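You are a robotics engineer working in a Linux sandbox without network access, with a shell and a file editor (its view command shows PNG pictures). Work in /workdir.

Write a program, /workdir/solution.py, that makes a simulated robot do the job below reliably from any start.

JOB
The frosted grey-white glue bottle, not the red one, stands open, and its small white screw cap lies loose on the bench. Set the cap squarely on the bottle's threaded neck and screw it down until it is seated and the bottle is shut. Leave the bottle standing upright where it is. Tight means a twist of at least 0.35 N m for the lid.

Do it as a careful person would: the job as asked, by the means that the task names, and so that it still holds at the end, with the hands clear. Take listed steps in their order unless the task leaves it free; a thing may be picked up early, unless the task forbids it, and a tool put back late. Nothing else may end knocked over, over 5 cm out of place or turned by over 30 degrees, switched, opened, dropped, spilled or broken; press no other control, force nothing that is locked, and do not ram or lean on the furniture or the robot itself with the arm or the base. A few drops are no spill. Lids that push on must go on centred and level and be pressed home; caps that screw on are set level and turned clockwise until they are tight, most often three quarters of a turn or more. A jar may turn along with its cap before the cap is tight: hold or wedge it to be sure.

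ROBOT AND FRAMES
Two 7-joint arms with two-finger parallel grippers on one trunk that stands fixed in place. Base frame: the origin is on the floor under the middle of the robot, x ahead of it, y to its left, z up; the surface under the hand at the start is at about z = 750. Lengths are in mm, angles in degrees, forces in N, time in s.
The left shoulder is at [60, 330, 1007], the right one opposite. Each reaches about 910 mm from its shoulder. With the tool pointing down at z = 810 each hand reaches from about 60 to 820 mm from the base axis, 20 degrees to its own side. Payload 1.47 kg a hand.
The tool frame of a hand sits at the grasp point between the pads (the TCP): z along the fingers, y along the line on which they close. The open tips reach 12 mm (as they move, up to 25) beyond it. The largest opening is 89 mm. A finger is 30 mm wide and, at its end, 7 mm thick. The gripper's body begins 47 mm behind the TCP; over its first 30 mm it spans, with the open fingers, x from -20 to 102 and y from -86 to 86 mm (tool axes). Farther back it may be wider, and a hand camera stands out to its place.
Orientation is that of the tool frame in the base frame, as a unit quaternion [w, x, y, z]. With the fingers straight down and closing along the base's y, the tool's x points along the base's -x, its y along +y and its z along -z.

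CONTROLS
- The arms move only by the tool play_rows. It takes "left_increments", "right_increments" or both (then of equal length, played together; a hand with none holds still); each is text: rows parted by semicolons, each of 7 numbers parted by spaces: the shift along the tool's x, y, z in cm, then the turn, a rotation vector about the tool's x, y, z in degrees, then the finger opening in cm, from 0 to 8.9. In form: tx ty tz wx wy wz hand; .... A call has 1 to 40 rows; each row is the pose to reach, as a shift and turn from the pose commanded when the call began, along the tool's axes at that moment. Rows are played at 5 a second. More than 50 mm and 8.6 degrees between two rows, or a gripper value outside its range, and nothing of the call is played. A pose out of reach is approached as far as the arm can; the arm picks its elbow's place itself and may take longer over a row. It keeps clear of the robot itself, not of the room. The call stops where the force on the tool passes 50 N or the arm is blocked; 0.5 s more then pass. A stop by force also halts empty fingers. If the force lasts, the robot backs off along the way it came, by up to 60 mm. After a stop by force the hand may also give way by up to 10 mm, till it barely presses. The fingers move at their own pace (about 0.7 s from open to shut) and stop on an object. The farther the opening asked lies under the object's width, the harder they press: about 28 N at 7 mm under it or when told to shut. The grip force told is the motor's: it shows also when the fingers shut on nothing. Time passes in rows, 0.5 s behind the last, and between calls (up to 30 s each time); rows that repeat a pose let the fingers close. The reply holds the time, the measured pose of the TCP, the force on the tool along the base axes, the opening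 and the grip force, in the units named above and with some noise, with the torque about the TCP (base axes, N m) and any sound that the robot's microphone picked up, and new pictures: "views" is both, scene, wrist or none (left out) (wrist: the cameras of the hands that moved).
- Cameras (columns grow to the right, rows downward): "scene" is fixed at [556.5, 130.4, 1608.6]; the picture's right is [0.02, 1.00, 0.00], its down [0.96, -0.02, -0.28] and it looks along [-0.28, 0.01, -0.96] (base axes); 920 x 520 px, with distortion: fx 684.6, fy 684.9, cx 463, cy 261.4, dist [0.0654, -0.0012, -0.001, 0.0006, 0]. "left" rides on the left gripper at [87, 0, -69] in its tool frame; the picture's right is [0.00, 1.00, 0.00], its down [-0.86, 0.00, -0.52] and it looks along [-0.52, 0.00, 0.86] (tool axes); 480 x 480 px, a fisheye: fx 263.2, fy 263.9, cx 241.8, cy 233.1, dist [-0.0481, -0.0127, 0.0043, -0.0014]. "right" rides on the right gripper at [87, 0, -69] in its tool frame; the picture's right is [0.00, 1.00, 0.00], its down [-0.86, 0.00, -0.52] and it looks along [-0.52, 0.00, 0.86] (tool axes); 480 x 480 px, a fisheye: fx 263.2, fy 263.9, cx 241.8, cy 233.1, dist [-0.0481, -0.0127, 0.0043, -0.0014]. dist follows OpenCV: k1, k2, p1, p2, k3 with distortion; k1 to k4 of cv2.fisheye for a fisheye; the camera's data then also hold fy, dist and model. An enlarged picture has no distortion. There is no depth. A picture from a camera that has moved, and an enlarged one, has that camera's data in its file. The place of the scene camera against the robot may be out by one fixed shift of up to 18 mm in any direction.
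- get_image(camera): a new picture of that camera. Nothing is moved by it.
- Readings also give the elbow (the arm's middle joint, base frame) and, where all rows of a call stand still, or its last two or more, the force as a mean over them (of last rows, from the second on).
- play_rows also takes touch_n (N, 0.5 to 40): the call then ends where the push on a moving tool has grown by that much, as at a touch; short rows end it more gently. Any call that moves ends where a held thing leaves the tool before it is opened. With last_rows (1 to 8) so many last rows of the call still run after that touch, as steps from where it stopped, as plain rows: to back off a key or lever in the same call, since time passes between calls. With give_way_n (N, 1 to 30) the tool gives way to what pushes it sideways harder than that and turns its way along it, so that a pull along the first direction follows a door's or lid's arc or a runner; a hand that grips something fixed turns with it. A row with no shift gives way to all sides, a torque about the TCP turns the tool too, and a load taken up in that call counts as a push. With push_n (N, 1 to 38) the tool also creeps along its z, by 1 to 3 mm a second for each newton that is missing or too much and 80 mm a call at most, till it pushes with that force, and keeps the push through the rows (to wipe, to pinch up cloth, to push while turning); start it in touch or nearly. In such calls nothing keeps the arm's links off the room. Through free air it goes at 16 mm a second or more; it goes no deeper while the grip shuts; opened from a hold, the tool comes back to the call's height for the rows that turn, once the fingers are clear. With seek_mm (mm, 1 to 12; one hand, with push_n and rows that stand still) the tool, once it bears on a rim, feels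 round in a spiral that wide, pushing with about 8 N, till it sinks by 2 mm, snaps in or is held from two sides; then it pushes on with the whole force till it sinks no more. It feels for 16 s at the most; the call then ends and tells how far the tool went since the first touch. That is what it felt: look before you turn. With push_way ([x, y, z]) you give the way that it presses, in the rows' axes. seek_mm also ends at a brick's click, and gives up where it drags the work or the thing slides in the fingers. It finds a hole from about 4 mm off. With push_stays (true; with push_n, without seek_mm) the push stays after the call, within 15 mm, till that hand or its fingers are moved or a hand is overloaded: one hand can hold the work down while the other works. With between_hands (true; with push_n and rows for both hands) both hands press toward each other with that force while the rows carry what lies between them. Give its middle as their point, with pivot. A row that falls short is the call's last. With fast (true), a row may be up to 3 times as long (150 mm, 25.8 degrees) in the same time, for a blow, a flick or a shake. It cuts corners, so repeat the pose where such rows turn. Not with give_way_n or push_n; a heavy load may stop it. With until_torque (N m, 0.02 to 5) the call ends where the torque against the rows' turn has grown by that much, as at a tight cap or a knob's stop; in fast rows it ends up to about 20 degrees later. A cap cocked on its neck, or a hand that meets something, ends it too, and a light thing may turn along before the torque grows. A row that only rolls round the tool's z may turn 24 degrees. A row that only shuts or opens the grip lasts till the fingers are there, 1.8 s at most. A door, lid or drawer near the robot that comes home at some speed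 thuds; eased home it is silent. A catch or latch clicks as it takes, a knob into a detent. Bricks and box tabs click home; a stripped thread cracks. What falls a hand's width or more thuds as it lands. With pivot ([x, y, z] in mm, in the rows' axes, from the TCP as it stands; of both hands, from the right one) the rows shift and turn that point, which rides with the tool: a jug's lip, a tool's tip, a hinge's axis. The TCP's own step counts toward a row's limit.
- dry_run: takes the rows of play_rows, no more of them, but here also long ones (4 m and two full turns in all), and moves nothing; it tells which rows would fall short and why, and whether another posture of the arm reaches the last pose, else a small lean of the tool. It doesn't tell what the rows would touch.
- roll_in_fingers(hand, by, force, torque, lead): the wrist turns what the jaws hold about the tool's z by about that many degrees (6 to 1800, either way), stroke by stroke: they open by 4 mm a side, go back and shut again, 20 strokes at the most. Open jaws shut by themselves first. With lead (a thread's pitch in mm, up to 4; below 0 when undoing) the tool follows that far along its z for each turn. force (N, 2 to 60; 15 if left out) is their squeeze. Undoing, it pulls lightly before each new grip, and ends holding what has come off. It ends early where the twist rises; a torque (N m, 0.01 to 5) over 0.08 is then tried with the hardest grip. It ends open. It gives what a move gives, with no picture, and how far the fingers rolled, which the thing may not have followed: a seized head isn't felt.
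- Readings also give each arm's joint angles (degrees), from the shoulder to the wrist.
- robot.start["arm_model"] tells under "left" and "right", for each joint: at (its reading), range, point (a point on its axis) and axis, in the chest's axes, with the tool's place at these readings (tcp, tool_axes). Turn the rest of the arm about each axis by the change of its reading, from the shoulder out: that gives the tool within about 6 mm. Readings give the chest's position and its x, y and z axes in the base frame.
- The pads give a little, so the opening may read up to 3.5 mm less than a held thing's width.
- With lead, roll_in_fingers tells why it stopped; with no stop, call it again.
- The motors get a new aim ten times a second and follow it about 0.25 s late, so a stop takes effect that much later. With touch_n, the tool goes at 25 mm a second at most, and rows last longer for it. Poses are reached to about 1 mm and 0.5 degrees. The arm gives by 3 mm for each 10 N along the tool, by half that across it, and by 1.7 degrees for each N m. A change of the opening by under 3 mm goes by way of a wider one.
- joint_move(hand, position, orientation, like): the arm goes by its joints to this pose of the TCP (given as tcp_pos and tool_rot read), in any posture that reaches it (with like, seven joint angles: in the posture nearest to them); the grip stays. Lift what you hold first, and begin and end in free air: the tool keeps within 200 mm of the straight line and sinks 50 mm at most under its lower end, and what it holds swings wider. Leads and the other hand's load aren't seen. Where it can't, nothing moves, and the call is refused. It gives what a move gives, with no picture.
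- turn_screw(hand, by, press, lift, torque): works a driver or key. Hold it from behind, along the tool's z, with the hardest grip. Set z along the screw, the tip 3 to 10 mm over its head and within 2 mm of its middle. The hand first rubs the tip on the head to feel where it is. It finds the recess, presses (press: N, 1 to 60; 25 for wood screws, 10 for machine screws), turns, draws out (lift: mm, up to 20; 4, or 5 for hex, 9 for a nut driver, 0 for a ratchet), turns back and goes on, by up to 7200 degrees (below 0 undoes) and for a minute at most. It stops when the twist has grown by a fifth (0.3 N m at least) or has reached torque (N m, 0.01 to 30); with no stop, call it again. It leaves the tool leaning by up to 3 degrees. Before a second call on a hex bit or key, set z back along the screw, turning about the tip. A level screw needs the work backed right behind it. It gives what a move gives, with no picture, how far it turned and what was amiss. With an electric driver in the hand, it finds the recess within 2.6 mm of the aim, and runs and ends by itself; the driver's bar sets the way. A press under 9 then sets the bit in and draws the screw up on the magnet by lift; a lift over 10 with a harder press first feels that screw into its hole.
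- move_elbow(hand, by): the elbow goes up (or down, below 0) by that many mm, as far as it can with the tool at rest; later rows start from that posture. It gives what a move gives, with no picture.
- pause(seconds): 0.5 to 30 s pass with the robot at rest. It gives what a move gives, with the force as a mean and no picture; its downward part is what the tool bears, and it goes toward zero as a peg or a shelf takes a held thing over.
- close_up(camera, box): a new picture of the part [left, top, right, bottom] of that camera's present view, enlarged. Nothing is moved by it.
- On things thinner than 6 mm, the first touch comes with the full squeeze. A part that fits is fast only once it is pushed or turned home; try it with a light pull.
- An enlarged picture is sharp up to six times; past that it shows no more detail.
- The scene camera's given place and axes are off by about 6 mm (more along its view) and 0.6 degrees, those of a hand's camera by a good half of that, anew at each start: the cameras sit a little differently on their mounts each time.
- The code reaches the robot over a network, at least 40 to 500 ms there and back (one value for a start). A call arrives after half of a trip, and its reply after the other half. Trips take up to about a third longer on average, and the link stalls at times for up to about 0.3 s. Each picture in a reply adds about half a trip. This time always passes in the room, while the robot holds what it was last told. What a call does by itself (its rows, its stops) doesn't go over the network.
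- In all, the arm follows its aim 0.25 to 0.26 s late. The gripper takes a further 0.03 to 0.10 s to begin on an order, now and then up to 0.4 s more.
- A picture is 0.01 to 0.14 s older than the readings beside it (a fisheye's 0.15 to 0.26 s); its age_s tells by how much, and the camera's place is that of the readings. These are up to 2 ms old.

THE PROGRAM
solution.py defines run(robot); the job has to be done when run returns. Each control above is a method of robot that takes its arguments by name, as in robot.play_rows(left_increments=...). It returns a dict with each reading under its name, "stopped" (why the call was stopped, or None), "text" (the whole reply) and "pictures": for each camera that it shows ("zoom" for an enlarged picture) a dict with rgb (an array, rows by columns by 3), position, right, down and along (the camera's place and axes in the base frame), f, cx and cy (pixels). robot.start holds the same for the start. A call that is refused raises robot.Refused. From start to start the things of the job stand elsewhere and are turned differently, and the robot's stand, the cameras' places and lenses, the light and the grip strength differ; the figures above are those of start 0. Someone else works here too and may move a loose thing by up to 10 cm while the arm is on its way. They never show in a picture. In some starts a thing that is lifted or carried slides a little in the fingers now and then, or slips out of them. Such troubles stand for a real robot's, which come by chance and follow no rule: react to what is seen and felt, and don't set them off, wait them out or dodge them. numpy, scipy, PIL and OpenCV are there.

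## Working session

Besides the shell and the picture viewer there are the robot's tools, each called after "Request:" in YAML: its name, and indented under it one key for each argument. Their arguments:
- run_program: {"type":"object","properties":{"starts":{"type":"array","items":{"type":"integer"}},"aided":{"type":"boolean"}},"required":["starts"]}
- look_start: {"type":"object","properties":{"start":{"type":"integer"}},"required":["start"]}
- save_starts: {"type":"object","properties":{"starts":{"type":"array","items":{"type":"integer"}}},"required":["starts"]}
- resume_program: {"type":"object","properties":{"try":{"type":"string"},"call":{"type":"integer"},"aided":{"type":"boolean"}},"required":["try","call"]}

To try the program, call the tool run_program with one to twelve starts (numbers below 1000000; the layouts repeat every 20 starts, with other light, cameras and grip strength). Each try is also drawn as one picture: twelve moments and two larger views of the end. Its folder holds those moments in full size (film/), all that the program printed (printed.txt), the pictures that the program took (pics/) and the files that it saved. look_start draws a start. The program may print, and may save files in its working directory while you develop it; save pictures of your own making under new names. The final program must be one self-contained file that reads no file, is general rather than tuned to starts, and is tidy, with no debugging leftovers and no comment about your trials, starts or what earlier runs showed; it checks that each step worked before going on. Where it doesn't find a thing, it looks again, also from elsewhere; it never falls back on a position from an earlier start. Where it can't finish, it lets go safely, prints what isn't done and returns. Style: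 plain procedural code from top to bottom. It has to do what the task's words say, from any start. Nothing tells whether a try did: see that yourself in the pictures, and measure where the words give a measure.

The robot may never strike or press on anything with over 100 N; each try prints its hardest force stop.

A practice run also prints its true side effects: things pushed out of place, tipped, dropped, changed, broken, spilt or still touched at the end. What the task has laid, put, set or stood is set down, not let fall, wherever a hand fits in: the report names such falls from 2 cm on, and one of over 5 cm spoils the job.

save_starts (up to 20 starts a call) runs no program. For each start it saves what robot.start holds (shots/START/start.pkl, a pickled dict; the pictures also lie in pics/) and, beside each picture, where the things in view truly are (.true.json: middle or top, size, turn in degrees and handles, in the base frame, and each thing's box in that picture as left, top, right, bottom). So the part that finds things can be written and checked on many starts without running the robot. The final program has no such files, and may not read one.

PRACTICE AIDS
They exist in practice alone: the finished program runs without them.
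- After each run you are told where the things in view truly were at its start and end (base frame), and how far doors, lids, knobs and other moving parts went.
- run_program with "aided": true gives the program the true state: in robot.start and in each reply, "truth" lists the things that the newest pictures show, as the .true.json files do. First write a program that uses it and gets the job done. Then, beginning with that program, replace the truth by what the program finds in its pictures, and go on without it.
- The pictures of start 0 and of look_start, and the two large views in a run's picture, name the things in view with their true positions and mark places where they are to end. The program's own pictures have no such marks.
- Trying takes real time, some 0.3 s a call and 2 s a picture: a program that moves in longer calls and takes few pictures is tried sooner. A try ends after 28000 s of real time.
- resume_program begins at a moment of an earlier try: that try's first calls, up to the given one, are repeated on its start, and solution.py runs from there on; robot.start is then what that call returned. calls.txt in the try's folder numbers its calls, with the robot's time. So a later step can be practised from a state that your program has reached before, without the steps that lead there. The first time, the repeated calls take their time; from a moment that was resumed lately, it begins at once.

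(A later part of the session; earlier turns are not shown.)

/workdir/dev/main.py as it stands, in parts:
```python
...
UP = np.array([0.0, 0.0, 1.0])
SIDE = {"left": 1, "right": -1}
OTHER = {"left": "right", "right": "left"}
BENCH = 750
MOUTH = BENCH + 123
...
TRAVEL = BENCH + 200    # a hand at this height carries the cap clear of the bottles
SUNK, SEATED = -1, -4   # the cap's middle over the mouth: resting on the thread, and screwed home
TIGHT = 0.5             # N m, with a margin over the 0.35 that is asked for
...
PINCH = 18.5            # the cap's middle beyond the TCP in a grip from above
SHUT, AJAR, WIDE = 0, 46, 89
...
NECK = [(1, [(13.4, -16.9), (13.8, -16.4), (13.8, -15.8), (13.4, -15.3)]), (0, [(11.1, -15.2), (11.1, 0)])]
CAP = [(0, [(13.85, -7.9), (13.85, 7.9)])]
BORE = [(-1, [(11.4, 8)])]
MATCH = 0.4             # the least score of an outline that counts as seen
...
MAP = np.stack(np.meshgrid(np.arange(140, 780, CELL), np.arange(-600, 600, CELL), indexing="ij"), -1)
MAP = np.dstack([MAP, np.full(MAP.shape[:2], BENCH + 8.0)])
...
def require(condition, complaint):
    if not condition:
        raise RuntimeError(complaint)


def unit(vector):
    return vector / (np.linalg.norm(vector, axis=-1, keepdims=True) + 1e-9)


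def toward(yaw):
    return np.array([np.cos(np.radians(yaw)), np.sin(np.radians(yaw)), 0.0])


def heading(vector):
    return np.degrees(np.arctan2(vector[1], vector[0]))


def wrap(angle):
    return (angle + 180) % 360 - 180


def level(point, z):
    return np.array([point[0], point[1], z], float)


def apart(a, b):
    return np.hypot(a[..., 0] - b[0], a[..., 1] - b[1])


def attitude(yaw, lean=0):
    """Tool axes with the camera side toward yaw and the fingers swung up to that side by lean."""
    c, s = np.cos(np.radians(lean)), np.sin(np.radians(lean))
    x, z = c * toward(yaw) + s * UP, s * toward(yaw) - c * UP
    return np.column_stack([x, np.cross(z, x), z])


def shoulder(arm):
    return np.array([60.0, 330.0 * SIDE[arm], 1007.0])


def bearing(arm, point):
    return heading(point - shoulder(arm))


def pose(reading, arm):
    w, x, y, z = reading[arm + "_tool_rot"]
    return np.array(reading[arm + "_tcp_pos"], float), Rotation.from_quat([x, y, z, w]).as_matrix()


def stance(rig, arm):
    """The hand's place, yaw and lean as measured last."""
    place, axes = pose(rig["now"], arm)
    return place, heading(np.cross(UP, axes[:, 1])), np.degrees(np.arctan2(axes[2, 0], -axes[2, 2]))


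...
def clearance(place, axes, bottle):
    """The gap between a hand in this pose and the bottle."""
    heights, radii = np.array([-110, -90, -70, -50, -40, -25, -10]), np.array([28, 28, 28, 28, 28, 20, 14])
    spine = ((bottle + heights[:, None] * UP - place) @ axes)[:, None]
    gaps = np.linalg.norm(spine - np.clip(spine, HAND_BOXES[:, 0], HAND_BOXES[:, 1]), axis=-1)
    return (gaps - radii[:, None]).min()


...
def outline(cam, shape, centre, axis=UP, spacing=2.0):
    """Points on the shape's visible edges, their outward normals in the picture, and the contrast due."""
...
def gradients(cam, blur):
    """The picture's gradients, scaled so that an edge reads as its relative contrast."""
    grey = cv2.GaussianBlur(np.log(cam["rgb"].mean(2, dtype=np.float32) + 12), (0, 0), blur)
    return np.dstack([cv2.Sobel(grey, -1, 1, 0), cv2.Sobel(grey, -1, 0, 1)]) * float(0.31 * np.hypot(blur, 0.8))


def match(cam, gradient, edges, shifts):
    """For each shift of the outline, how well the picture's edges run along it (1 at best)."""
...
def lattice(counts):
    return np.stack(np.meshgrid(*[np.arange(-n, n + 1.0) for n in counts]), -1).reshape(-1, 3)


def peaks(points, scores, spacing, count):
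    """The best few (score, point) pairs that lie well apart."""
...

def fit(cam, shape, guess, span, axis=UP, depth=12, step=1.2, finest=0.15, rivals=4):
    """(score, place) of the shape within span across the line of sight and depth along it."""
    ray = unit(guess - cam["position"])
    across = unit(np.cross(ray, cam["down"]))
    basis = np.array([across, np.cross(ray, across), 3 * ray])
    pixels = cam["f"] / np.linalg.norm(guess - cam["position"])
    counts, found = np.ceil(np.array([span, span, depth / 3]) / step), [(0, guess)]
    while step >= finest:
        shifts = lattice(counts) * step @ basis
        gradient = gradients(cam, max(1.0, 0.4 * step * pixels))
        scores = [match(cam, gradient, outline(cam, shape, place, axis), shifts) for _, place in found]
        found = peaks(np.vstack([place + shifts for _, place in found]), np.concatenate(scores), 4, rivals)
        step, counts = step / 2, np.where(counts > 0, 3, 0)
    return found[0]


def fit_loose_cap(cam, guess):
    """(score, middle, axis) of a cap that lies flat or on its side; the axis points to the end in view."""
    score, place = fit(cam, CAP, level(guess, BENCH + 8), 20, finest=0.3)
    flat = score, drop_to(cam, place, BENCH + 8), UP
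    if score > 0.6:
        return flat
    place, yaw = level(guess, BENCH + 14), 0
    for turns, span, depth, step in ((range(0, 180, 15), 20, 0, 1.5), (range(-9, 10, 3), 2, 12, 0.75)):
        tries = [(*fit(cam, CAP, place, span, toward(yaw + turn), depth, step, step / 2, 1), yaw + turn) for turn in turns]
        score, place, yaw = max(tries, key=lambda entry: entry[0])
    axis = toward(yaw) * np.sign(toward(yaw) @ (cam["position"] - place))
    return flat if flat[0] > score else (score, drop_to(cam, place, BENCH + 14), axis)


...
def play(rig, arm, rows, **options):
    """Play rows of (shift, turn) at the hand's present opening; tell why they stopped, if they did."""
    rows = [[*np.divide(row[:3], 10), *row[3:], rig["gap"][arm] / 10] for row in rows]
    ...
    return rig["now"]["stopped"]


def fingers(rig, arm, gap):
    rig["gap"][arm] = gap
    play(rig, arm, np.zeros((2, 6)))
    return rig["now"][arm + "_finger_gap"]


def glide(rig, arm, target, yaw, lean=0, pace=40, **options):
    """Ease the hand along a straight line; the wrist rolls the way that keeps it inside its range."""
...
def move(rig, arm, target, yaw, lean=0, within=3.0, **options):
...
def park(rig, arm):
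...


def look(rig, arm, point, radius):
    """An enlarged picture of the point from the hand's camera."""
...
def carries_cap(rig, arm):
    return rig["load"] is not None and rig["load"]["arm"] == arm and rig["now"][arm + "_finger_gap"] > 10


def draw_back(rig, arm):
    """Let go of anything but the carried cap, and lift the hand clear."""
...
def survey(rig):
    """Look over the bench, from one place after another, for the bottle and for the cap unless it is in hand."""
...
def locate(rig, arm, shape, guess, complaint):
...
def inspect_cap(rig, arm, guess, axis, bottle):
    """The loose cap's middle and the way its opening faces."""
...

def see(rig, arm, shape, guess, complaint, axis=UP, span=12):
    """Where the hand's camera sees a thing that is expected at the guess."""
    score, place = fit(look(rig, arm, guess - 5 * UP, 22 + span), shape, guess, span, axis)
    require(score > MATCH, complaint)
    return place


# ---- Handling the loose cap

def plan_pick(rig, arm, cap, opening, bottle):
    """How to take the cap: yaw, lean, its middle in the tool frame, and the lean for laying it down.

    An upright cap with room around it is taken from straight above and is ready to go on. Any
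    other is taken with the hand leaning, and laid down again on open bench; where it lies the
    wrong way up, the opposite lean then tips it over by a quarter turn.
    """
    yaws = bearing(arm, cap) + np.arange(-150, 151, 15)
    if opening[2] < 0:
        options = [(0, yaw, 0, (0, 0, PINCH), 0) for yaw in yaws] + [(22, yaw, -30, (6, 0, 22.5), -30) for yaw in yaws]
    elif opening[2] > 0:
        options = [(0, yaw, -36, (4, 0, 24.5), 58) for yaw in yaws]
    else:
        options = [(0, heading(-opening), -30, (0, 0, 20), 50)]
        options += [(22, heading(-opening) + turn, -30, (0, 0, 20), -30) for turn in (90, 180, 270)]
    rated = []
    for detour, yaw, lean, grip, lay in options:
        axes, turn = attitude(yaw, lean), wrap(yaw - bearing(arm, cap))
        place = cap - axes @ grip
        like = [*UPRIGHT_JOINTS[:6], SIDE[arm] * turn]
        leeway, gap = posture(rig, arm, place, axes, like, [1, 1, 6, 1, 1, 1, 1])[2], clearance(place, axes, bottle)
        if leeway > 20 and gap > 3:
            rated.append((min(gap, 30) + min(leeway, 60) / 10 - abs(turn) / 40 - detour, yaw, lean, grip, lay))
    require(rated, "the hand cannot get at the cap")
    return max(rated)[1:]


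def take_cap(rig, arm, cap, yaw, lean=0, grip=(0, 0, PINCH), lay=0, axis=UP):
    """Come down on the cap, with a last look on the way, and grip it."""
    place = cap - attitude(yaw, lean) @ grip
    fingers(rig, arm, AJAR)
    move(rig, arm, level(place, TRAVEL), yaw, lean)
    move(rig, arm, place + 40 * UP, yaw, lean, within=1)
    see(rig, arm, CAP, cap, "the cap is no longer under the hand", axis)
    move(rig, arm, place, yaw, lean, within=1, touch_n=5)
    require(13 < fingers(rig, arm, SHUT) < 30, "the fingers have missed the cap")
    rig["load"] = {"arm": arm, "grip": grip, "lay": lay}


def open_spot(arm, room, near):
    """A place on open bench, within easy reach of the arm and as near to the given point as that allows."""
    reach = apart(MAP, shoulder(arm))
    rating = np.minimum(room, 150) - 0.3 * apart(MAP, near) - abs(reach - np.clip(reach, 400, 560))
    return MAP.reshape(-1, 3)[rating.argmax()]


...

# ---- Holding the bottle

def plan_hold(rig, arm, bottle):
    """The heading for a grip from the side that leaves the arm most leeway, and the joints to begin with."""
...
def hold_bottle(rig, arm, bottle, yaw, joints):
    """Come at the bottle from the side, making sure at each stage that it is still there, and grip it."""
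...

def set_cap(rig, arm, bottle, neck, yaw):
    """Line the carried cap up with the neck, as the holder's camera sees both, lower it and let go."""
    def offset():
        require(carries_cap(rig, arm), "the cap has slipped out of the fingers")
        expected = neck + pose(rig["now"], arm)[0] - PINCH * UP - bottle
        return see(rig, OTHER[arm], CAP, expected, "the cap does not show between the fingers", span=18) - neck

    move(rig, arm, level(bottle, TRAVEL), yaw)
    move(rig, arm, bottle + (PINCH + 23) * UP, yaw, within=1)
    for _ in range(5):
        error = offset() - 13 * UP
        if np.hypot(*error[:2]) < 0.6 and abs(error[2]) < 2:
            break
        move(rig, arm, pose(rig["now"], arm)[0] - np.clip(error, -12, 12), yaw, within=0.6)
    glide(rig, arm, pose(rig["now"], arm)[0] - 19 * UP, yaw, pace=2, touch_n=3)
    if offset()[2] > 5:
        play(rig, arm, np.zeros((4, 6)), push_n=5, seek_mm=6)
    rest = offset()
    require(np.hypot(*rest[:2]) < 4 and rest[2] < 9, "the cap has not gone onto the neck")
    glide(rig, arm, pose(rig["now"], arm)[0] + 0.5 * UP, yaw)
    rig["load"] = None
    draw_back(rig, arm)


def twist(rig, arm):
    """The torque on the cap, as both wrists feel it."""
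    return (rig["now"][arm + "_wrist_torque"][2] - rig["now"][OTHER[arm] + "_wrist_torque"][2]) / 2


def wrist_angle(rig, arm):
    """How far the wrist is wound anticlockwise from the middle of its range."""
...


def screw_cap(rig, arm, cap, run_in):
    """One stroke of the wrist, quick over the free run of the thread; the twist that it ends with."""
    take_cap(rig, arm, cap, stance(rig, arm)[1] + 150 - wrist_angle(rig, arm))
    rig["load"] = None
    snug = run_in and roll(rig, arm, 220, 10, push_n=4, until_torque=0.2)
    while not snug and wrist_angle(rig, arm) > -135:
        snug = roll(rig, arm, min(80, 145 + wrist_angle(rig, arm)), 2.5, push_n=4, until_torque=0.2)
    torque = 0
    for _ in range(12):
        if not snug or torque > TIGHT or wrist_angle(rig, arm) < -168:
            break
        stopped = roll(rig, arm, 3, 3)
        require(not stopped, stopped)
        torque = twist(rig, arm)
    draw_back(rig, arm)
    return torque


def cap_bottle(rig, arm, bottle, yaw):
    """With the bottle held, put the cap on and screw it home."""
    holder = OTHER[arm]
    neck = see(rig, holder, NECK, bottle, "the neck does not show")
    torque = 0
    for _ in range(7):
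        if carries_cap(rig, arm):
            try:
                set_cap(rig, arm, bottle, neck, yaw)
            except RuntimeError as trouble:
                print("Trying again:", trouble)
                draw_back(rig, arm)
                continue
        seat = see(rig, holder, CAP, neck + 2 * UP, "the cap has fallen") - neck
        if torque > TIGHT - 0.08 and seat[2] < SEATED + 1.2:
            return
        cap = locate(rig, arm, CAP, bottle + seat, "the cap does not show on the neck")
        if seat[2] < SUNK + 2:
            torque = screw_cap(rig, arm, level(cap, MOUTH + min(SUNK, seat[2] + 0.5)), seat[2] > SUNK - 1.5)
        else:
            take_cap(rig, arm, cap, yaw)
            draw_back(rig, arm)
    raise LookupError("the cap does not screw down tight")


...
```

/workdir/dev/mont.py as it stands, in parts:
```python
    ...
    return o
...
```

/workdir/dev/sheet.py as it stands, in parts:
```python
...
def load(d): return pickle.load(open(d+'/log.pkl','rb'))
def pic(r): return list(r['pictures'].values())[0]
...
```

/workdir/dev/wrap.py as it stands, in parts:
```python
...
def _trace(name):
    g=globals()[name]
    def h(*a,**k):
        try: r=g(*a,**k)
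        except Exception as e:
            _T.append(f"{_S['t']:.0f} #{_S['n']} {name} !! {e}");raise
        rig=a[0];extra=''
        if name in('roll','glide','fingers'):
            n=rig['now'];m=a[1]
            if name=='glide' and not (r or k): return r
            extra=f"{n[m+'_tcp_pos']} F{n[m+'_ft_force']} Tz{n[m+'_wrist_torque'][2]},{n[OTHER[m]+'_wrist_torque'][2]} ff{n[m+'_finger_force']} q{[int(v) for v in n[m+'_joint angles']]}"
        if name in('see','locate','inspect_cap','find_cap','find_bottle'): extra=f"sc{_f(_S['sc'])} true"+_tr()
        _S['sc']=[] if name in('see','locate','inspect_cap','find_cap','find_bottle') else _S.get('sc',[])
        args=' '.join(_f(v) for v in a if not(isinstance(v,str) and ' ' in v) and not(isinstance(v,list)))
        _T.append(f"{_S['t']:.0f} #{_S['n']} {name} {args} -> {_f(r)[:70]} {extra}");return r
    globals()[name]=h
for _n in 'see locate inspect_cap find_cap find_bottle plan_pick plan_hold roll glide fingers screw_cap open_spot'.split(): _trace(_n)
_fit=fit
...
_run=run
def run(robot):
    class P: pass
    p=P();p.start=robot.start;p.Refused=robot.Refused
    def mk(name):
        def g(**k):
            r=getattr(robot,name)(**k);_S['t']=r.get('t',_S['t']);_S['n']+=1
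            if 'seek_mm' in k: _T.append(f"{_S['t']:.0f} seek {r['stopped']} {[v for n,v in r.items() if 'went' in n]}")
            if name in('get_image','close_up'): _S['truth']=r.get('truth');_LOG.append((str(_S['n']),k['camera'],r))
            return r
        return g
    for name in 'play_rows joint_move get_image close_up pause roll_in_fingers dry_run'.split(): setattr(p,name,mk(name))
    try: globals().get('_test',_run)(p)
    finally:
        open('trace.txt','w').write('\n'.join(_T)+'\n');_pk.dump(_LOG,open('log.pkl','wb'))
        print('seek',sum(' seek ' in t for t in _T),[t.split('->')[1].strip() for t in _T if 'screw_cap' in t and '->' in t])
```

```bash
cd /workdir/dev; cat > off3.py <<'E'
import glob,pickle,sys,time
from main import *
from sheet import load,pic
def holder_pics(pat='../runs/01[2-9]*'):
    out=[]
    for d in sorted(glob.glob(pat)):
        L=load(d);neck=None
        for t,c,r in L:
            cam=pic(r)
            if 'fits' not in cam: continue
            shape,p,axis,s,g=cam['fits'][0]
            if not(900<cam['position'][2]<915 and abs(cam['along'][2])<0.7 and apart(p,cam['position'])<80): continue
            if shape==NECK: neck=p
            out.append(dict(d=d[-11:],t=t,c=c,cam=cam,shape='CAP' if shape==CAP else 'NECK',p=p,s=s,g=g,neck=neck))
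    return out
if __name__=='__main__':
    P=holder_pics();rng=np.random.default_rng(0)
    print(len(P))
    # false scores: cap sought where there's only the neck
    f=[]
    for e in P:
        if e['shape']=='NECK': f.append([fit(e['cam'],CAP,e['p']+dz*UP,sp)[0] for dz,sp in((2,12),(8,18))])
    print('false',np.round(np.sort(np.array(f),0).T,2))
    C=[e for e in P if e['shape']=='CAP']
    for e in C:
        e['ref']=max((fit(e['cam'],CAP,g,8,step=0.6,rivals=8) for g in(e['p'],e['g'])),key=lambda x:x[0])
    print('ref',np.round(np.sort([e['ref'][0] for e in C])[:12],2))
    pickle.dump(C,open('/tmp/C.pkl','wb'))
    for name,k in (('now',{}),('rivals8',dict(rivals=8)),('step0.8',dict(step=0.8,finest=0.1))):
        bad=0;n=0;t0=time.time();rng=np.random.default_rng(0)
        for e in C:
            if e['ref'][1][2]-e['neck'][2]<5: continue
            for j in range(3):
                g=e['ref'][1]+rng.uniform(-1,1,3)*[5,5,8]
                s,p=fit(e['cam'],CAP,g,18,**k);n+=1
                if np.linalg.norm(p-e['ref'][1])>2: bad+=1;print('  ',e['d'],e['t'],round(float(s),2),round(float(e['ref'][0]),2),(p-e['ref'][1]).round(1))
        print(name,bad,n,(time.time()-t0)/n)
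E
timeout 560 python3 off3.py
```

```text
153
false [[0.45 0.45 0.49 0.53 0.59 0.59 0.63 0.64 0.66 0.66 0.66 0.66 0.66 0.67
  0.68 0.69 0.69 0.7 ]
 [0.45 0.46 0.46 0.49 0.52 0.52 0.53 0.64 0.64 0.65 0.66 0.66 0.66 0.67
  0.68 0.68 0.69 0.69]]
ref [0.4  0.43 0.44 0.46 0.47 0.49 0.49 0.49 0.5  0.51 0.51 0.52]
   012_start16 54 0.54 0.52 [ 0.3 -2.3  0.3]
   012_start16 54 0.53 0.52 [ 0.4 -2.6  0.5]
   012_start16 54 0.53 0.52 [ 0.3 -2.2  0.3]
   013_start27 54 0.47 0.49 [-0.6  2.  -0.5]
   013_start32 44 0.57 0.4 [ -6.9 -14.8  14.9]
   013_start32 44 0.35 0.4 [ -6.  -17.2  -1.2]
   013_start32 51 0.42 0.46 [1.2 1.9 1.2]
   013_start32 51 0.42 0.46 [1.  1.6 1.3]
now 8 213 0.25291095429183175
   012_start16 54 0.54 0.52 [ 0.3 -2.3  0.3]
   012_start16 54 0.53 0.52 [ 0.4 -2.6  0.5]
   012_start16 54 0.53 0.52 [ 0.3 -2.2  0.3]
   /012_start4 40 0.58 0.57 [-8.6 16.2 14.2]
   /012_start4 40 0.58 0.57 [-8.5 15.9 14.3]
   013_start27 54 0.47 0.49 [-0.6  2.  -0.5]
   013_start32 44 0.57 0.4 [ -6.9 -14.8  14.9]
   013_start32 51 0.42 0.46 [1.2 1.9 1.2]
   013_start32 51 0.42 0.46 [1.  1.6 1.3]
rivals8 9 213 0.35685120949722793
   /012_start1 46 0.53 0.6 [-1.5  2.1 -0.2]
   012_start16 54 0.55 0.52 [ 0.3 -2.5  0.3]
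   012_start16 54 0.54 0.52 [ 0.4 -2.5  0.4]
   012_start18 44 0.51 0.57 [0.6 1.9 0.1]
   013_start32 44 0.58 0.4 [ -7.1 -15.2  14.9]
   013_start33 51 0.56 0.58 [-0.4  2.  -0.3]
step0.8 6 213 0.5356460445923424
```

```bash
cd /workdir/dev; python3 - <<'E'
import glob
from main import *
from sheet import load,pic
for d in sorted(glob.glob('../runs/00[89]*')):
    try: L=load(d)
    except Exception as e: print(d,e); continue
    out=[]
    for t,c,r in L:
        tr=r.get('truth') or []
        lids=[x for x in tr if x['name']=='lid' and x['centre'][0]<640 and x['centre'][2]>875]
        b=[x for x in tr if x['name']=='glue bottle']
        if lids and b: out.append(f"{t}:{(np.array(lids[0]['centre'])-b[0]['centre']).round().astype(int).tolist()}/{lids[0].get('tilt')}")
    print(d[-10:],' '.join(out[:7]))
E
cd ..; for d in runs/012* runs/013*; do echo -n "${d: -7} "; grep -A1 -E "fingers .* 0 -> 5" $d/trace.txt >/dev/null; awk '/fingers .* 0 -> 5/{f=1;n=0} f&&/ see /{n++; if(n==2){print;exit}}' $d/trace.txt | cut -c1-100; done
```

```text
008_start0 wait:[-10, 108, 111]/0 high:[-10, 107, 111]/0 pre:[-10, 107, 111]/0 pre:[-10, 107, 111]/0 close:[-10, 107, 111]/0 held:[-9, 108, 110]/0 neck0:[-3, 3, 89]/0
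008_start1 wait:[-79, 76, 120]/0 high:[-79, 76, 120]/0 pre:[-79, 76, 120]/0 pre:[-79, 76, 120]/0 close:[-79, 76, 120]/0 held:[-79, 76, 120]/0 neck0:[-1, 0, 96]/0
08_start12 wait:[-46, -98, 120]/0 high:[-46, -98, 120]/0 pre:[-46, -98, 120]/0 pre:[-46, -98, 120]/0 close:[-46, -98, 120]/0 held:[-46, -98, 120]/0 neck0:[1, -1, 95]/0
08_start17 wait:[-4, 111, 123]/1 high:[-4, 111, 123]/1 pre:[-4, 111, 123]/1 pre:[-4, 111, 123]/1 close:[-4, 111, 123]/1 held:[-5, 111, 123]/1 neck0:[0, 1, 102]/0
008_start6 wait:[-11, -110, 119]/0 high:[-11, -110, 119]/0 pre:[-11, -110, 119]/0 pre:[-11, -110, 119]/0 close:[-11, -110, 119]/0 held:[-11, -110, 119]/0 neck0:[0, 0, 95]/0
008_start9 wait:[-61, -94, 121]/0 high:[-61, -93, 121]/0 pre:[-61, -93, 121]/0 pre:[-61, -93, 121]/0 close:[-61, -93, 121]/0 held:[-61, -93, 121]/0 neck0:[0, -1, 99]/0
09_start10 lift:[-26, -207, 123]/0 wait:[-12, 87, 117]/0 high:[-12, 87, 117]/0 pre:[-12, 87, 117]/0 prez:[-12, 87, 117]/0 close:[-12, 87, 117]/0 held:[-13, 86, 116]/0
09_start11 lift:[83, -220, 129]/1 wait:[-41, 80, 132]/0 high:[-41, 80, 134]/0 pre:[-41, 80, 134]/0 prez:[-41, 80, 134]/0 close:[-41, 79, 134]/0 held:[-41, 79, 133]/0
09_start13 lift:[63, -106, 121]/0 wait:[-18, 88, 120]/0 high:[-18, 88, 120]/0 pre:[-18, 88, 120]/0 prez:[-18, 88, 120]/0 close:[-18, 88, 120]/0 held:[-18, 88, 119]/0
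09_start19 lift:[157, -140, 119]/0 wait:[-56, 70, 120]/0 high:[-56, 70, 120]/0 pre:[-56, 70, 120]/0 prez:[-56, 70, 120]/0 close:[-56, 70, 120]/0 held:[-56, 70, 119]/0
009_start2 lift:[59, -254, 120]/0 wait:[-17, 89, 122]/0 high:[-17, 89, 122]/0 pre:[-17, 89, 122]/0 prez:[-17, 89, 122]/0 close:[-17, 89, 122]/0 held:[-17, 89, 122]/0
009_start3 lift:[29, -168, 120]/0 wait:[-13, 89, 123]/0 high:[-14, 89, 123]/0 pre:[-13, 89, 123]/0 prez:[-13, 89, 123]/0 close:[-13, 89, 123]/0 held:[-14, 89, 122]/0
009_start4 lift:[108, -262, 121]/1
009_start5 lift:[56, -183, 122]/0 wait:[-27, 86, 118]/1 high:[-27, 86, 118]/0 pre:[-27, 86, 118]/0 prez:[-27, 86, 118]/0 close:[-27, 86, 118]/0 held:[-26, 86, 117]/0
009_start7 lift:[-8, -271, 120]/0 wait:[-17, 88, 114]/1 high:[-17, 88, 113]/0 pre:[-17, 88, 114]/0 prez:[-17, 88, 113]/0 close:[-17, 88, 114]/0 held:[-17, 88, 114]/0
009_start8 
_start0 105 #43 see  right [490.4, 158.8, 890.3] -> [489.8, 158.3, 892.3] sc(0.57) true g[493, 156, 811]/0 l
_start1 106 #42 see  right [260.1, 221.2, 901.1] -> [260.0, 221.1, 901.7] sc(0.67) true g[257, 219, 812]/0 l
start11 96 #41 see  right [340.0, 196.0, 900.9] -> [340.6, 196.7, 904.2] sc(0.60) true g[336, 202, 812]/0 l[
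start15 99 #43 see  right [484.3, 96.2, 897.8] -> [483.9, 95.7, 897.7] sc(0.67) true g[485, 96, 812]/0 l[485
start16 104 #43 see  right [427.4, 201.8, 895.4] -> [427.7, 202.3, 898.2] sc(0.60) true g[430, 201, 811]/0 l
start18 106 #44 see  right [472.6, 194.6, 902.6] -> [472.0, 194.9, 906.7] sc(0.57) true g[472, 202, 811]/0 l
start19 103 #45 see  right [260.2, 79.1, 889.8] -> [261.0, 80.0, 890.4] sc(0.53) true g[262, 71, 812]/0 l[26
_start4 96 #40 see  right [310.2, 197.0, 894.9] -> [309.3, 196.9, 894.4] sc(0.57) true g[314, 194, 812]/0 l[
start22 99 #40 see  right [414.1, 190.5, 890.0] -> [413.8, 190.4, 890.0] sc(0.62) true
start25 98 #38 see  right [414.1, 118.2, 896.5] -> [413.1, 118.5, 888.3] sc(0.54) true
start26 90 #37 see  left [471.1, -175.9, 897.4] -> [470.5, -175.4, 897.7] sc(0.55) true
start27 98 #40 see  right [427.2, 200.3, 897.9] -> [426.3, 198.8, 898.2] sc(0.66) true
start29 104 #42 see !! the cap does not show between the fingers
start30 97 #37 see  right [544.4, 143.3, 887.2] -> [544.6, 142.6, 888.0] sc(0.61) true
start32 105 #44 see  left [331.8, -8.6, 900.0] -> [331.4, -9.4, 895.8] sc(0.40) true
start33 105 #39 see  right [457.7, 85.3, 896.0] -> [456.9, 83.9, 896.7] sc(0.56) true
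start34 111 #43 see  right [455.7, 133.7, 894.1] -> [456.4, 134.2, 896.2] sc(0.63) true
start37 101 #40 see  right [467.9, 328.2, 898.6] -> [468.9, 326.6, 899.1] sc(0.65) true
```

```bash
cd /workdir/dev; cat > off4.py <<'E'
import pickle,itertools
from main import *
C=pickle.load(open('/tmp/C.pkl','rb'))
rows=[];pri=[]
for d,g in itertools.groupby(C,key=lambda e:e['d']):
    g=list(g);neck=g[0]['neck'];w=unit(level(neck-g[0]['cam']['position'],0));B=np.array([w,np.cross(UP,w),UP])
    inh=[e for e in g if np.linalg.norm(e['g']-neck-2*UP)>1e-6];free=[e for e in g if e not in inh] if False else [e for e in g if np.linalg.norm(e['g']-neck-2*UP)<=1e-6]
    sunk=inh[-1];true=neck-sunk['g'];pri.append(B@true)
    errs=[B@(e['p']-e['g']-true) for e in inh if e['s']>0.35]
    print(d,'prior',(B@true)[:2].round(1),'depth',[round(x[0],1) for x in errs],'lat',[round(x[1],1) for x in errs],'free',[(B@(e['p']-neck)).round(1).tolist() for e in free], 'sunk z',round((sunk['p']-neck)[2],1))
    rows+=errs[1:-1]
rows=np.array(rows);print(rows.mean(0),rows.std(0));print(np.mean(pri,0),np.std(pri,0))
E
python3 off4.py | sed 's/np.float64(\([^)]*\))/\1/g'
```

```text
/012_start0 prior [-0.6  0. ] depth [0.2, 0.7, 0.4, 0.4, 0.5, 0.8] lat [0.7, 0.1, 0.1, 0.1, 0.1, 0.7] free [[0.8, 0.1, -2.1], [-1.1, 0.4, -4.5]] sunk z -2.2
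/012_start1 prior [-0.4  0.2] depth [0.5, 1.0, 0.6, 0.9, 1.5, 1.1] lat [-0.0, -0.0, -0.2, -0.1, 0.4, 0.3] free [[1.2, 0.3, -2.0], [0.4, -0.0, -5.0]] sunk z -1.9
012_start11 prior [0.6 0.1] depth [-0.2, 0.6, 0.1, 0.2, 0.2] lat [-1.0, -0.5, 0.1, -0.1, -0.1] free [[0.1, 0.1, -1.9], [-1.3, -0.4, -4.6]] sunk z -1.9
012_start15 prior [0.2 0.1] depth [-0.6, 0.5, 0.2, 0.3, 0.3] lat [0.4, -0.1, 0.7, 0.2, 0.2] free [[0.1, -0.3, -1.8], [-1.1, -0.6, -4.2]] sunk z -1.9
012_start16 prior [0.9 0.1] depth [-0.4, 0.3, 0.4, 2.8, 0.2, 1.6, 1.2] lat [-0.5, -0.0, -0.2, 0.1, -0.0, 0.7, 0.7] free [[0.4, 0.4, -2.1], [-0.2, -0.4, -4.3]] sunk z -2.0
012_start18 prior [ 0.5 -0. ] depth [-0.1, 0.1, 0.6, 0.6, 0.8, 0.8] lat [0.6, 0.0, -0.3, -0.4, -0.1, -0.1] free [[0.2, 0.1, -1.9], [-0.3, -0.0, -4.8]] sunk z -2.0
012_start19 prior [-0.2 -1.5] depth [0.4, 0.5, 1.2, 1.1] lat [0.3, 0.2, 0.9, 0.9] free [[0.5, 0.7, -1.7], [-1.4, -0.1, -4.4]] sunk z -2.2
/012_start4 prior [-0.1  0.8] depth [0.4, -0.1, 2.7, 2.7] lat [0.1, 0.3, -0.4, -0.4] free [[0.2, 0.1, -1.6], [-0.1, -0.4, -4.2]] sunk z -2.6
013_start22 prior [ 0.1 -0.5] depth [-0.1, 0.1, 0.7, 0.5, 0.5] lat [0.8, 0.4, 0.3, 0.3, 0.3] free [[0.3, 0.3, -2.1], [0.2, -0.2, -5.0]] sunk z -2.1
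013_start25 prior [-0.2  0.6] depth [0.6, 0.8, 0.6, 1.0] lat [0.3, 0.6, 0.5, 0.3] free [[1.0, 0.2, -2.0], [0.1, 0.2, -4.9]] sunk z -2.0
013_start26 prior [ 0.5 -0.2] depth [-0.9, 0.7, -0.1, 0.7, 0.3, 0.7, 0.6] lat [-0.4, -0.1, -0.6, -0.1, 0.0, -0.3, -0.1] free [[0.5, -0.0, -2.0], [-1.3, -0.2, -4.6]] sunk z -2.1
013_start27 prior [-1.5  0.3] depth [0.2, 1.5, 1.4, 1.0, 1.5, 1.4] lat [0.9, 0.4, 0.4, 0.1, -0.3, 0.4] free [[1.6, 0.0, -2.2], [1.2, 0.1, -5.1]] sunk z -2.0
013_start29 prior [-0.5 -1. ] depth [0.2, 0.6, 1.0, 1.0] lat [0.6, 0.6, 0.9, 0.9] free [[0.2, 0.7, -1.6], [-1.2, 1.2, -4.3]] sunk z -2.1
013_start30 prior [-1.7  0.4] depth [1.0, 1.9, 2.1, 2.9, 1.3] lat [-0.6, -0.9, -0.7, -0.5, -0.3] free [[1.3, -0.6, -1.9], [1.2, -0.6, -4.9]] sunk z -1.9
013_start32 prior [ 0.1 -0.3] depth [0.7, 1.3, 1.2, 1.3, 0.9] lat [0.2, -0.6, -0.5, -0.5, -0.1] free [[0.8, 0.1, -1.7], [-1.3, -0.3, -4.3]] sunk z -1.7
013_start33 prior [-0.4  0.2] depth [-0.9, -0.4, -0.5, 1.9, -0.4, -0.4, 3.0] lat [0.9, 0.5, 0.5, 0.1, 0.3, 0.3, 0.1] free [[0.4, 0.3, -2.0], [-1.3, 0.0, -4.3]] sunk z -2.9
013_start34 prior [ 0.8 -0.9] depth [-0.3, 0.3, 0.7, 0.3, 0.8, 0.5, 0.5] lat [0.2, 0.5, 0.5, 0.5, 0.3, 0.0, 0.0] free [[0.4, 0.2, -1.9], [0.2, -0.6, -5.0]] sunk z -2.0
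013_start37 prior [-2.5  0.4] depth [0.8, 2.6, 2.1, 2.1, 1.8, 2.8] lat [-1.1, -0.7, -0.8, -0.7, -0.5, -0.7] free [[0.7, 0.1, -1.7], [0.4, -0.1, -4.4]] sunk z -1.9
[ 0.8530189   0.03193106 -1.7830414 ] [0.78988733 0.42870524 0.58653256]
[-0.24906627 -0.06349881  1.57777778] [0.87640935 0.56504381 2.98059568]
```

```bash
cd /workdir/dev; cp main.py main_v1.py; python3 - <<'E'
s=open('main.py').read()
old=s[s.index("def fit(cam"):s.index("def fit_loose_cap")]
new='''def fit(cam, shape, guess, span, axis=UP, depth=12, step=1.2, finest=0.15, rivals=4, slack=200):
    """(score, place) of the shape, sought within span across the line of sight and depth along it.

    A place loses more of its score the farther it lies to the side of the guess: 0.1 at slack.
    """
    ray = unit(guess - cam["position"])
    across = unit(np.cross(ray, cam["down"]))
    basis = np.array([across, np.cross(ray, across), 3 * ray])
    pixels = cam["f"] / np.linalg.norm(guess - cam["position"])
    counts, found = np.ceil(np.array([span, span, depth / 3]) / step), [(0, guess)]
    while step >= finest:
        shifts = lattice(counts) * step @ basis
        gradient = gradients(cam, max(1.0, 0.4 * step * pixels))
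        places = np.vstack([place + shifts for _, place in found])
        scores = np.concatenate([match(cam, gradient, outline(cam, shape, place, axis), shifts) for _, place in found])
        found = peaks(places, scores - 0.1 * (apart(places, guess) / slack) ** 2, 4, rivals)
        step, counts = step / 2, np.where(counts > 0, 3, 0)
    return found[0]


'''
s=s.replace(old,new).replace("CAP = [(0, [(13.85, -7.9), (13.85, 7.9)])]","CAP = [(0, [(13.7, -7.8), (13.7, 7.8)])]")
open('main.py','w').write(s)
E
cat > off5.py <<'E'
import glob,pickle,sys,time
import off3,main_v1
off3.CAP=main_v1.CAP
from main import *
P=off3.holder_pics()
def pair(e):
    n=e['neck'];s,p=fit(e['cam'],CAP,n+2*UP,12,slack=4);return round(float(s),2),round(float(fit(e['cam'],NECK,n,2,depth=3)[0]),2),round((p-n)[2],1)
print('bare',[pair(e) for e in P if e['shape']=='NECK'])
print('capped',[pair(e) for e in P if e['shape']=='CAP' and np.linalg.norm(e['g']-e['neck']-2*UP)<1e-6])
print('rim',[pair(e) for e in P if e['shape']=='CAP' and 5<(e['p']-e['neck'])[2]<9])
C=pickle.load(open('/tmp/C.pkl','rb'))
for name,k in (('slack8',dict(slack=8)),('slack8 fine',dict(slack=8,step=0.9,finest=0.11))):
    bad=0;n=0;t0=time.time();rng=np.random.default_rng(0);S=[]
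    for e in C:
        if e['ref'][1][2]-e['neck'][2]<5: continue
        for j in range(4):
            g=e['ref'][1]+rng.uniform(-1,1,3)*[2.5,2.5,12]
            s,p=fit(e['cam'],CAP,g,18,**k);n+=1;S.append(s)
            if np.linalg.norm(p-e['ref'][1])>3: bad+=1;print('  ',e['d'],e['t'],round(float(s),2),round(float(e['ref'][0]),2),(p-e['ref'][1]).round(1))
    print(name,bad,n,(time.time()-t0)/n,np.sort(S)[:10].round(2))
E
timeout 570 python3 off5.py | sed 's/np.float64(\([^)]*\))/\1/g'; grep -h "fingers .* 0 -> " ../runs/01[23]*/trace.txt | grep -o "ff[0-9.]*" | sort | uniq -c | sort -k2 | awk '{printf "%s:%s ",$2,$1}'
```

```text
bare [(0.35, 0.68, -9.6), (0.4, 0.74, -9.1), (0.35, 0.66, -9.3), (0.38, 0.69, -9.1), (0.37, 0.69, -9.3), (0.35, 0.66, -8.9), (0.34, 0.84, -9.4), (0.37, 0.75, -9.3), (0.35, 0.72, -9.6), (0.37, 0.71, -9.4), (0.37, 0.67, -9.3), (0.39, 0.69, -9.2), (0.36, 0.86, -9.5), (0.35, 0.72, -9.2), (0.41, 0.8, -9.1), (0.35, 0.69, -9.1), (0.36, 0.71, -9.0), (0.37, 0.67, -9.1)]
capped [(0.62, 0.2, -1.5), (0.63, 0.22, -4.2), (0.62, 0.27, -1.6), (0.67, 0.36, -4.5), (0.65, 0.2, -1.4), (0.69, 0.35, -4.2), (0.58, 0.2, -1.2), (0.56, 0.22, -4.1), (0.62, 0.2, -1.5), (0.67, 0.31, -3.9), (0.56, 0.22, -1.7), (0.56, 0.3, -4.3), (0.6, 0.2, -1.3), (0.61, 0.23, -3.8), (0.64, 0.21, -1.2), (0.69, 0.2, -4.0), (0.63, 0.21, -1.5), (0.61, 0.24, -4.4), (0.65, 0.24, -1.6), (0.64, 0.27, -4.2), (0.6, 0.23, -1.5), (0.58, 0.23, -4.0), (0.6, 0.19, -1.8), (0.56, 0.27, -4.8), (0.64, 0.27, -1.4), (0.69, 0.25, -3.9), (0.59, 0.21, -1.5), (0.62, 0.18, -4.5), (0.6, 0.22, -1.3), (0.71, 0.33, -3.8), (0.63, 0.21, -1.5), (0.61, 0.24, -4.1), (0.57, 0.21, -1.3), (0.59, 0.24, -4.6), (0.54, 0.24, -1.3), (0.59, 0.29, -4.2)]
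rim [(0.54, 0.17, 8.1), (0.5, 0.17, 7.9), (0.61, 0.15, 7.7), (0.46, 0.15, 8.1), (0.5, 0.16, 7.6), (0.4, 0.17, 8.2), (0.53, 0.15, 8.1), (0.49, 0.17, 8.6)]
   012_start18 44 0.15 0.57 [ -0.1   4.2 -22.3]
   013_start32 51 0.44 0.46 [1.4 2.3 1.4]
slack8 2 284 0.2499849561234595 [0.15 0.39 0.39 0.4  0.41 0.41 0.41 0.42 0.42 0.43]
   012_start16 54 0.51 0.52 [ 0.9 -2.8  0.7]
slack8 fine 1 284 0.3727333369389386 [0.39 0.39 0.4  0.41 0.42 0.42 0.42 0.43 0.43 0.44]
ff27.3:2 ff27.4:3 ff27.5:1 ff27.6:6 ff27.7:9 ff27.8:9 ff27.9:7 ff28.0:5 ff28.1:4 ff28.2:4 ff28.3:2 ff28.4:1 ff28.8:1 
```

```bash
cd /workdir; for d in runs/01[23]*; do echo -n "${d: -7} "; grep -E "roll  (left|right) 3 3" $d/trace.txt | sed -E 's/.*Tz([-0-9.]*),([-0-9.]*).*/\1/' | tr '\n' ' '; echo; done
cd dev; python3 - <<'E'
s=open('main.py').read()
def rep(a,b,n=1):
    global s
    assert s.count(a)==n,(a,s.count(a))
    s=s.replace(a,b)
def block(start,end,new):
    global s
    i=s.index(start);j=s.index(end,i) if end else len(s)
    s=s[:i]+new+s[j:]
rep('''    rig["gap"][arm] = gap
    play(''','''    rig["gap"][arm], rig["load"][arm] = gap, None
    play(''')
rep('''    return rig["load"] is not None and rig["load"]["arm"] == arm and rig["now"][arm + "_finger_gap"] > 10''',
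    '''    return rig["load"][arm] is not None and rig["now"][arm + "_finger_gap"] > 10''')
block('def see(','# ---- Handling','''def see(rig, arm, shape, guess, complaint, span=12, least=MATCH, **options):
    """Where the hand's camera sees a thing that is expected at the guess."""
    score, place = fit(look(rig, arm, guess - 5 * UP, 22 + span), shape, guess, span, **options)
    require(score > least, complaint)
    return place


''')
rep("(0, yaw, 0, (0, 0, PINCH), 0) for","(0, yaw, 0, (0, 0, PINCH), None) for")
rep("grip=(0, 0, PINCH), lay=0, axis=UP)","grip=(0, 0, PINCH), lay=None, axis=UP)")
rep('''"the cap is no longer under the hand", axis)''','''"the cap is no longer under the hand", axis=axis)''')
rep('''rig["load"] = {"arm": arm, "grip": grip, "lay": lay}''','''rig["load"][arm] = {"grip": grip, "lay": lay, "origin": (place, yaw, lean)}''')
block('def open_spot','# ---- Holding','''def plan_lay(rig, arm, bottle, room):
    """The hand's place, yaw and lean that put the cap on open bench, near the middle between the arms."""
    load, reach = rig["load"][arm], apart(MAP, shoulder(arm))
    rating = np.minimum(room, 150) - 0.3 * apart(MAP, (bottle[0], 0)) - abs(reach - np.clip(reach, 400, 560))
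    spot = MAP.reshape(-1, 3)[rating.argmax()] + 6 * UP
    yaw, lean = bearing(arm, spot), load["lay"] or 0
    if lean:
        yaw = max((yaw - 70, yaw + 70), key=lambda yaw: apart(spot - 150 * attitude(yaw, lean)[:, 2], bottle))
    place = spot - attitude(yaw, lean) @ load["grip"]
    require(clearance(place, attitude(yaw, lean), bottle) > 15, "there is no room to lay the cap down")
    return place, yaw, lean


def let_go(rig, arm):
    """Take the weight of the hand off the cap, open and rise."""
    place, yaw, lean = stance(rig, arm)
    glide(rig, arm, place + 0.5 * UP, yaw, lean)
    fingers(rig, arm, AJAR)
    draw_back(rig, arm)


def lay_cap_down(rig, arm, place, yaw, lean):
    move(rig, arm, level(place, TRAVEL), yaw, lean)
    move(rig, arm, place + 20 * UP, yaw, lean)
    require(glide(rig, arm, place - 25 * UP, yaw, lean, pace=3, touch_n=2), "the cap has not met the bench")
    let_go(rig, arm)


''')
block('def set_cap','def twist','''def set_cap(rig, arm, bottle, neck, yaw):
    """Line the carried cap up with the neck, as the holder's camera sees both, lower it and let go."""
    def offset():
        require(carries_cap(rig, arm), "the cap has slipped out of the fingers")
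        expected = neck + pose(rig["now"], arm)[0] - PINCH * UP - bottle
        return see(rig, OTHER[arm], CAP, expected, "the cap does not show between the fingers",
                   span=18, least=0.3, step=0.9, slack=10) - neck

    move(rig, arm, level(bottle, TRAVEL), yaw)
    move(rig, arm, bottle + (PINCH + 23) * UP, yaw, within=1)
    for _ in range(5):
        error = offset() - 13 * UP
        if np.hypot(*error[:2]) < 0.6 and abs(error[2]) < 2:
            break
        move(rig, arm, pose(rig["now"], arm)[0] - np.clip(error, -12, 12), yaw, within=0.6)
    glide(rig, arm, pose(rig["now"], arm)[0] - 19 * UP, yaw, pace=2, touch_n=3)
    rest = offset()
    if rest[2] > 5:
        play(rig, arm, np.zeros((4, 6)), push_n=5, seek_mm=6)
        rest = offset()
    require(np.hypot(*rest[:2]) < 4 and rest[2] < 9.5, "the cap has not gone onto the neck")
    let_go(rig, arm)


''')
rep('''150 - wrist_angle(rig, arm))
    rig["load"] = None''','''150 - wrist_angle(rig, arm))
    rig["load"][arm] = None''')
block('def cap_bottle',None,'''def unscrew_cap(rig, arm, cap, yaw):
    """Turn a cap that binds back off its thread, and leave it resting on the neck."""
    take_cap(rig, arm, cap, yaw)
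    rig["load"][arm] = None
    rig["now"] = rig["robot"].roll_in_fingers(hand=arm, by=-360, force=30, lead=-4)
    draw_back(rig, arm)


def cap_bottle(rig, arm, bottle, yaw):
    """With the bottle held, put the cap on and screw it home; each step goes by how the cap is seen to sit."""
    holder, torque = OTHER[arm], 0
    neck = see(rig, holder, NECK, bottle, "the neck does not show")
    for _ in range(10):
        if not carries_cap(rig, arm):
            cam = look(rig, holder, neck, 34)
            require(fit(cam, NECK, neck, 2, depth=3)[0] < 0.5, "the cap has fallen")
            seat = fit(cam, CAP, neck + 2 * UP, 12, slack=4)[1] - neck
            if torque > TIGHT - 0.08 and seat[2] < SEATED + 1.3:
                return
        try:
            if carries_cap(rig, arm):
                set_cap(rig, arm, bottle, neck, yaw)
                continue
            cap = locate(rig, arm, CAP, bottle + seat, "the cap does not show on the neck")
            binds, torque = torque > TIGHT, 0
            if binds:
                unscrew_cap(rig, arm, cap, yaw)
            elif seat[2] < SUNK + 2:
                torque = screw_cap(rig, arm, level(cap, min(cap[2], MOUTH + SUNK)), run_in=seat[2] > SUNK - 1.3)
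            else:
                take_cap(rig, arm, cap, yaw)
                draw_back(rig, arm)
        except RuntimeError as trouble:
            print("Trying again:", trouble)
            draw_back(rig, arm)
    if not carries_cap(rig, arm):
        raise LookupError("the cap is on the neck, but not screwed down tight")
    rig["load"][arm]["lay"] = 0
    raise RuntimeError("the cap needs a fresh grip")


def work(rig):
    """One go at the job; False where it has only moved the cap to a better place or turned it over."""
    bottle, cap, room = survey(rig)
    capper = "left" if bottle[1] > 0 else "right"
    holder = OTHER[capper]
    if cap is None:
        arm = capper if carries_cap(rig, capper) else holder
    else:
        arm = capper if apart(cap[0], shoulder(capper)) < 675 else holder
    park(rig, OTHER[arm])
    if arm == capper:
        bottle = locate(rig, arm, NECK, bottle, "the bottle is no longer where it was")
    if cap is not None:
        place, opening = inspect_cap(rig, arm, *cap, bottle)
        take_cap(rig, arm, place, *plan_pick(rig, arm, place, opening, bottle), opening)
        draw_back(rig, arm)
    require(carries_cap(rig, arm), "the cap has slipped out of the fingers")
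    if arm != capper or rig["load"][arm]["lay"] is not None:
        lay_cap_down(rig, arm, *plan_lay(rig, arm, bottle, room))
        return False

    yaw, joints = plan_hold(rig, holder, bottle)
    cap_yaw = min((yaw, yaw + 180), key=lambda angle: abs(wrap(angle - bearing(capper, bottle))))
    beyond = ((MAP - bottle) @ toward(yaw) > 40) & (apart(MAP, bottle) < 130)
    move(rig, capper, level(MAP[beyond][room[beyond].argmax()], TRAVEL), cap_yaw)
    hold_bottle(rig, holder, bottle, yaw, joints)
    cap_bottle(rig, capper, bottle, cap_yaw)
    draw_back(rig, holder)
    cap = bottle + SEATED * UP
    if fit(look(rig, holder, cap, 40), CAP, cap, 15)[0] < MATCH:
        raise LookupError("the cap was screwed tight, but the bottle does not show upright in its place")
    return True


def clear_hands(rig):
    for arm in sorted(SIDE, key=lambda arm: stance(rig, arm)[2]):
        draw_back(rig, arm)


def run(robot):
    rig = {"robot": robot, "now": robot.start, "gap": dict.fromkeys(SIDE, WIDE), "load": dict.fromkeys(SIDE)}
    undone = "the cap is not on the bottle"
    for _ in range(12):
        try:
            if work(rig):
                return
        except (RuntimeError, robot.Refused) as trouble:
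            print("Starting over:", trouble)
        except LookupError as trouble:
            undone = trouble
            break
        clear_hands(rig)
    print("Not done:", undone)
    clear_hands(rig)
    for arm in SIDE:
        if carries_cap(rig, arm):
            try:
                lay_cap_down(rig, arm, *rig["load"][arm]["origin"])
            except RuntimeError as trouble:
                print("The cap could not be laid back:", trouble)
                draw_back(rig, arm)
''')
open('main.py','w').write(s)
w=open('wrap.py').read()
w=w.replace("screw_cap open_spot'","screw_cap plan_lay unscrew_cap'")
w=w.replace("'screw_cap' in t","' screw_cap' in t")
open('wrap.py','w').write(w)
E
python3 -c "import main"; python3 -m pyflakes main.py 2>&1 | head
```

```text
_start0 0.29 0.33 0.43 0.49 0.55 
_start1 0.3 0.35 0.45 0.52 
start11 0.29 0.36 0.43 0.5 0.6 
start15 0.24 0.32 0.43 0.46 0.55 
start16 0.26 0.36 0.47 0.5 0.57 
start18 0.28 0.33 0.44 0.48 0.58 
start19 0.25 0.35 0.39 0.51 0.5 
_start4 0.32 0.38 0.38 0.46 0.56 
start22 0.26 0.34 0.44 0.49 
start25 0.3 0.34 0.42 0.53 
start26 0.23 0.36 0.44 0.46 0.54 
start27 0.28 0.37 0.44 0.51 0.56 
start29 0.28 0.36 0.42 0.5 0.53 
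start30 0.3 0.34 0.43 0.5 0.56 
start32 0.28 0.35 0.45 0.5 0.49 
start33 0.3 0.35 0.42 0.5 
start34 0.29 0.35 0.41 0.45 0.58 
start37 0.29 0.33 0.43 0.5 
python3.13: No module named pyflakes
```

```bash
cd /workdir/dev; cat > tests.py <<'E'

# ---------- development scenarios (chosen by start number // 1000)
import os as _os, re as _re
_START=int(_re.search(r'start(\d+)',_os.getcwd()).group(1)) if _re.search(r'start(\d+)',_os.getcwd()) else -1
_SC=_START//1000
def _rig(p): return {"robot":p,"now":p.start,"gap":dict.fromkeys(SIDE,WIDE),"load":dict.fromkeys(SIDE)}
def _drop(rig,arm):
    load=rig['load'][arm];fingers(rig,arm,40);fingers(rig,arm,SHUT);rig['load'][arm]=load;_T.append('=== dropped')
def _before(name,fn,count=1):
    g=globals()[name];n=[0]
    def h(*a,**k):
        n[0]+=1
        if n[0]==count: fn(*a)
        return g(*a,**k)
    globals()[name]=h
def _true(rig,what):
    for arm in SIDE:
        for t in rig['robot'].get_image(camera=arm)['truth']:
            if what=='bottle' and t['name']=='glue bottle': return np.array(t['centre'],float)
            if what=='cap' and t['name']=='lid' and t['centre'][2]<800: return np.array(t['centre'],float)
def _home(rig):
    clear_hands(rig)
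    for arm in sorted(SIDE,key=lambda arm:pose(rig['now'],arm)[0][2]): park(rig,arm);fingers(rig,arm,WIDE)
    _T.append('=== prelude over')
def _place_cap(p,where,tips=0):
    """lay the cap at where(bottle), after tipping it over tips times"""
    rig=_rig(p)
    for i in range(max(tips,1)):
        bottle,cap,room=survey(rig);spot=where(bottle) if i==max(tips,1)-1 else cap[0]
        arm='left' if spot[1]>-20 else 'right';park(rig,OTHER[arm])
        place,opening=inspect_cap(rig,arm,*cap,bottle);_T.append(f'=== opening {opening}')
        if tips==0:
            yaw=heading(spot-bottle);grip=(0,0,PINCH);lean=0;lay=0;yaw2=yaw
        else:
            yaw=bearing(arm,place) if i==0 else heading(opening);lean=-36;grip=(4,0,24.5) if i==0 else (0,0,20);lay=58;yaw2=bearing(arm,spot)+70*np.sign(wrap(heading(bottle-spot)-bearing(arm,spot)))
        take_cap(rig,arm,place,yaw,lean,grip,lay,opening);draw_back(rig,arm)
        lay_cap_down(rig,arm,level(spot,BENCH+14)-attitude(yaw2,lay)@grip,yaw2,lay)
    _home(rig)
def _place_bottle(p,xy):
    rig=_rig(p);bottle,cap,room=survey(rig);arm='left' if bottle[1]+xy[1]>0 else 'right';park(rig,OTHER[arm])
    bottle=locate(rig,arm,NECK,bottle,'x');yaw=bearing(arm,bottle);fingers(rig,arm,AJAR)
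    move(rig,arm,level(bottle,TRAVEL),yaw);move(rig,arm,bottle+11*UP,yaw,within=1);fingers(rig,arm,SHUT)
    move(rig,arm,bottle+45*UP,yaw);to=level(xy,MOUTH);move(rig,arm,to+45*UP,yaw,pace=15)
    glide(rig,arm,to+0*UP,yaw,pace=3,touch_n=2);let_go(rig,arm);_home(rig)
def _test(p):
    print('scenario',_SC)
    if _SC==1: _before('plan_hold',lambda rig,arm,*a:_drop(rig,OTHER[arm]))
    if _SC==2: _before('set_cap',lambda rig,arm,*a:_drop(rig,arm))
    if _SC==3: _before('set_cap',lambda rig,arm,bottle,neck,yaw:(move(rig,arm,level(bottle,TRAVEL)+6*toward(_START*37),yaw),_drop(rig,arm)))
    if _SC==4: _place_cap(p,lambda b:np.array([480,-60,0.]),1)
    if _SC==5: _place_cap(p,lambda b:np.array([480,-60,0.]),2)
    if _SC==6: _place_cap(p,lambda b:b+48*toward(_START*37%200-100))
    if _SC==7: _place_cap(p,lambda b:np.array([500,-300*np.sign(b[1]),0.]))
    if _SC==8:
        g=screw_cap;n=[0]
        def h(rig,arm,cap,run_in):
            t=g(rig,arm,cap,run_in);n[0]+=1
            if n[0]==1: unscrew_cap(rig,arm,cap-3*UP,bearing(arm,cap));return 0
            return t
        globals()['screw_cap']=h
    if _SC>=100: _place_bottle(p,(_SC//100*10,(_SC%100)*10-400))
    _run(p)
E
python3 - <<'E'
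w=open('wrap.py').read()
w=w.replace("def h(*a,**k):\n        try: r=g(*a,**k)","def h(*a,**k):\n        try: r=g(*a,**k)")
open('wrap.py','w').write(w)
E
cat main.py wrap.py tests.py > ../solution.py
```

```text
(no output)
```

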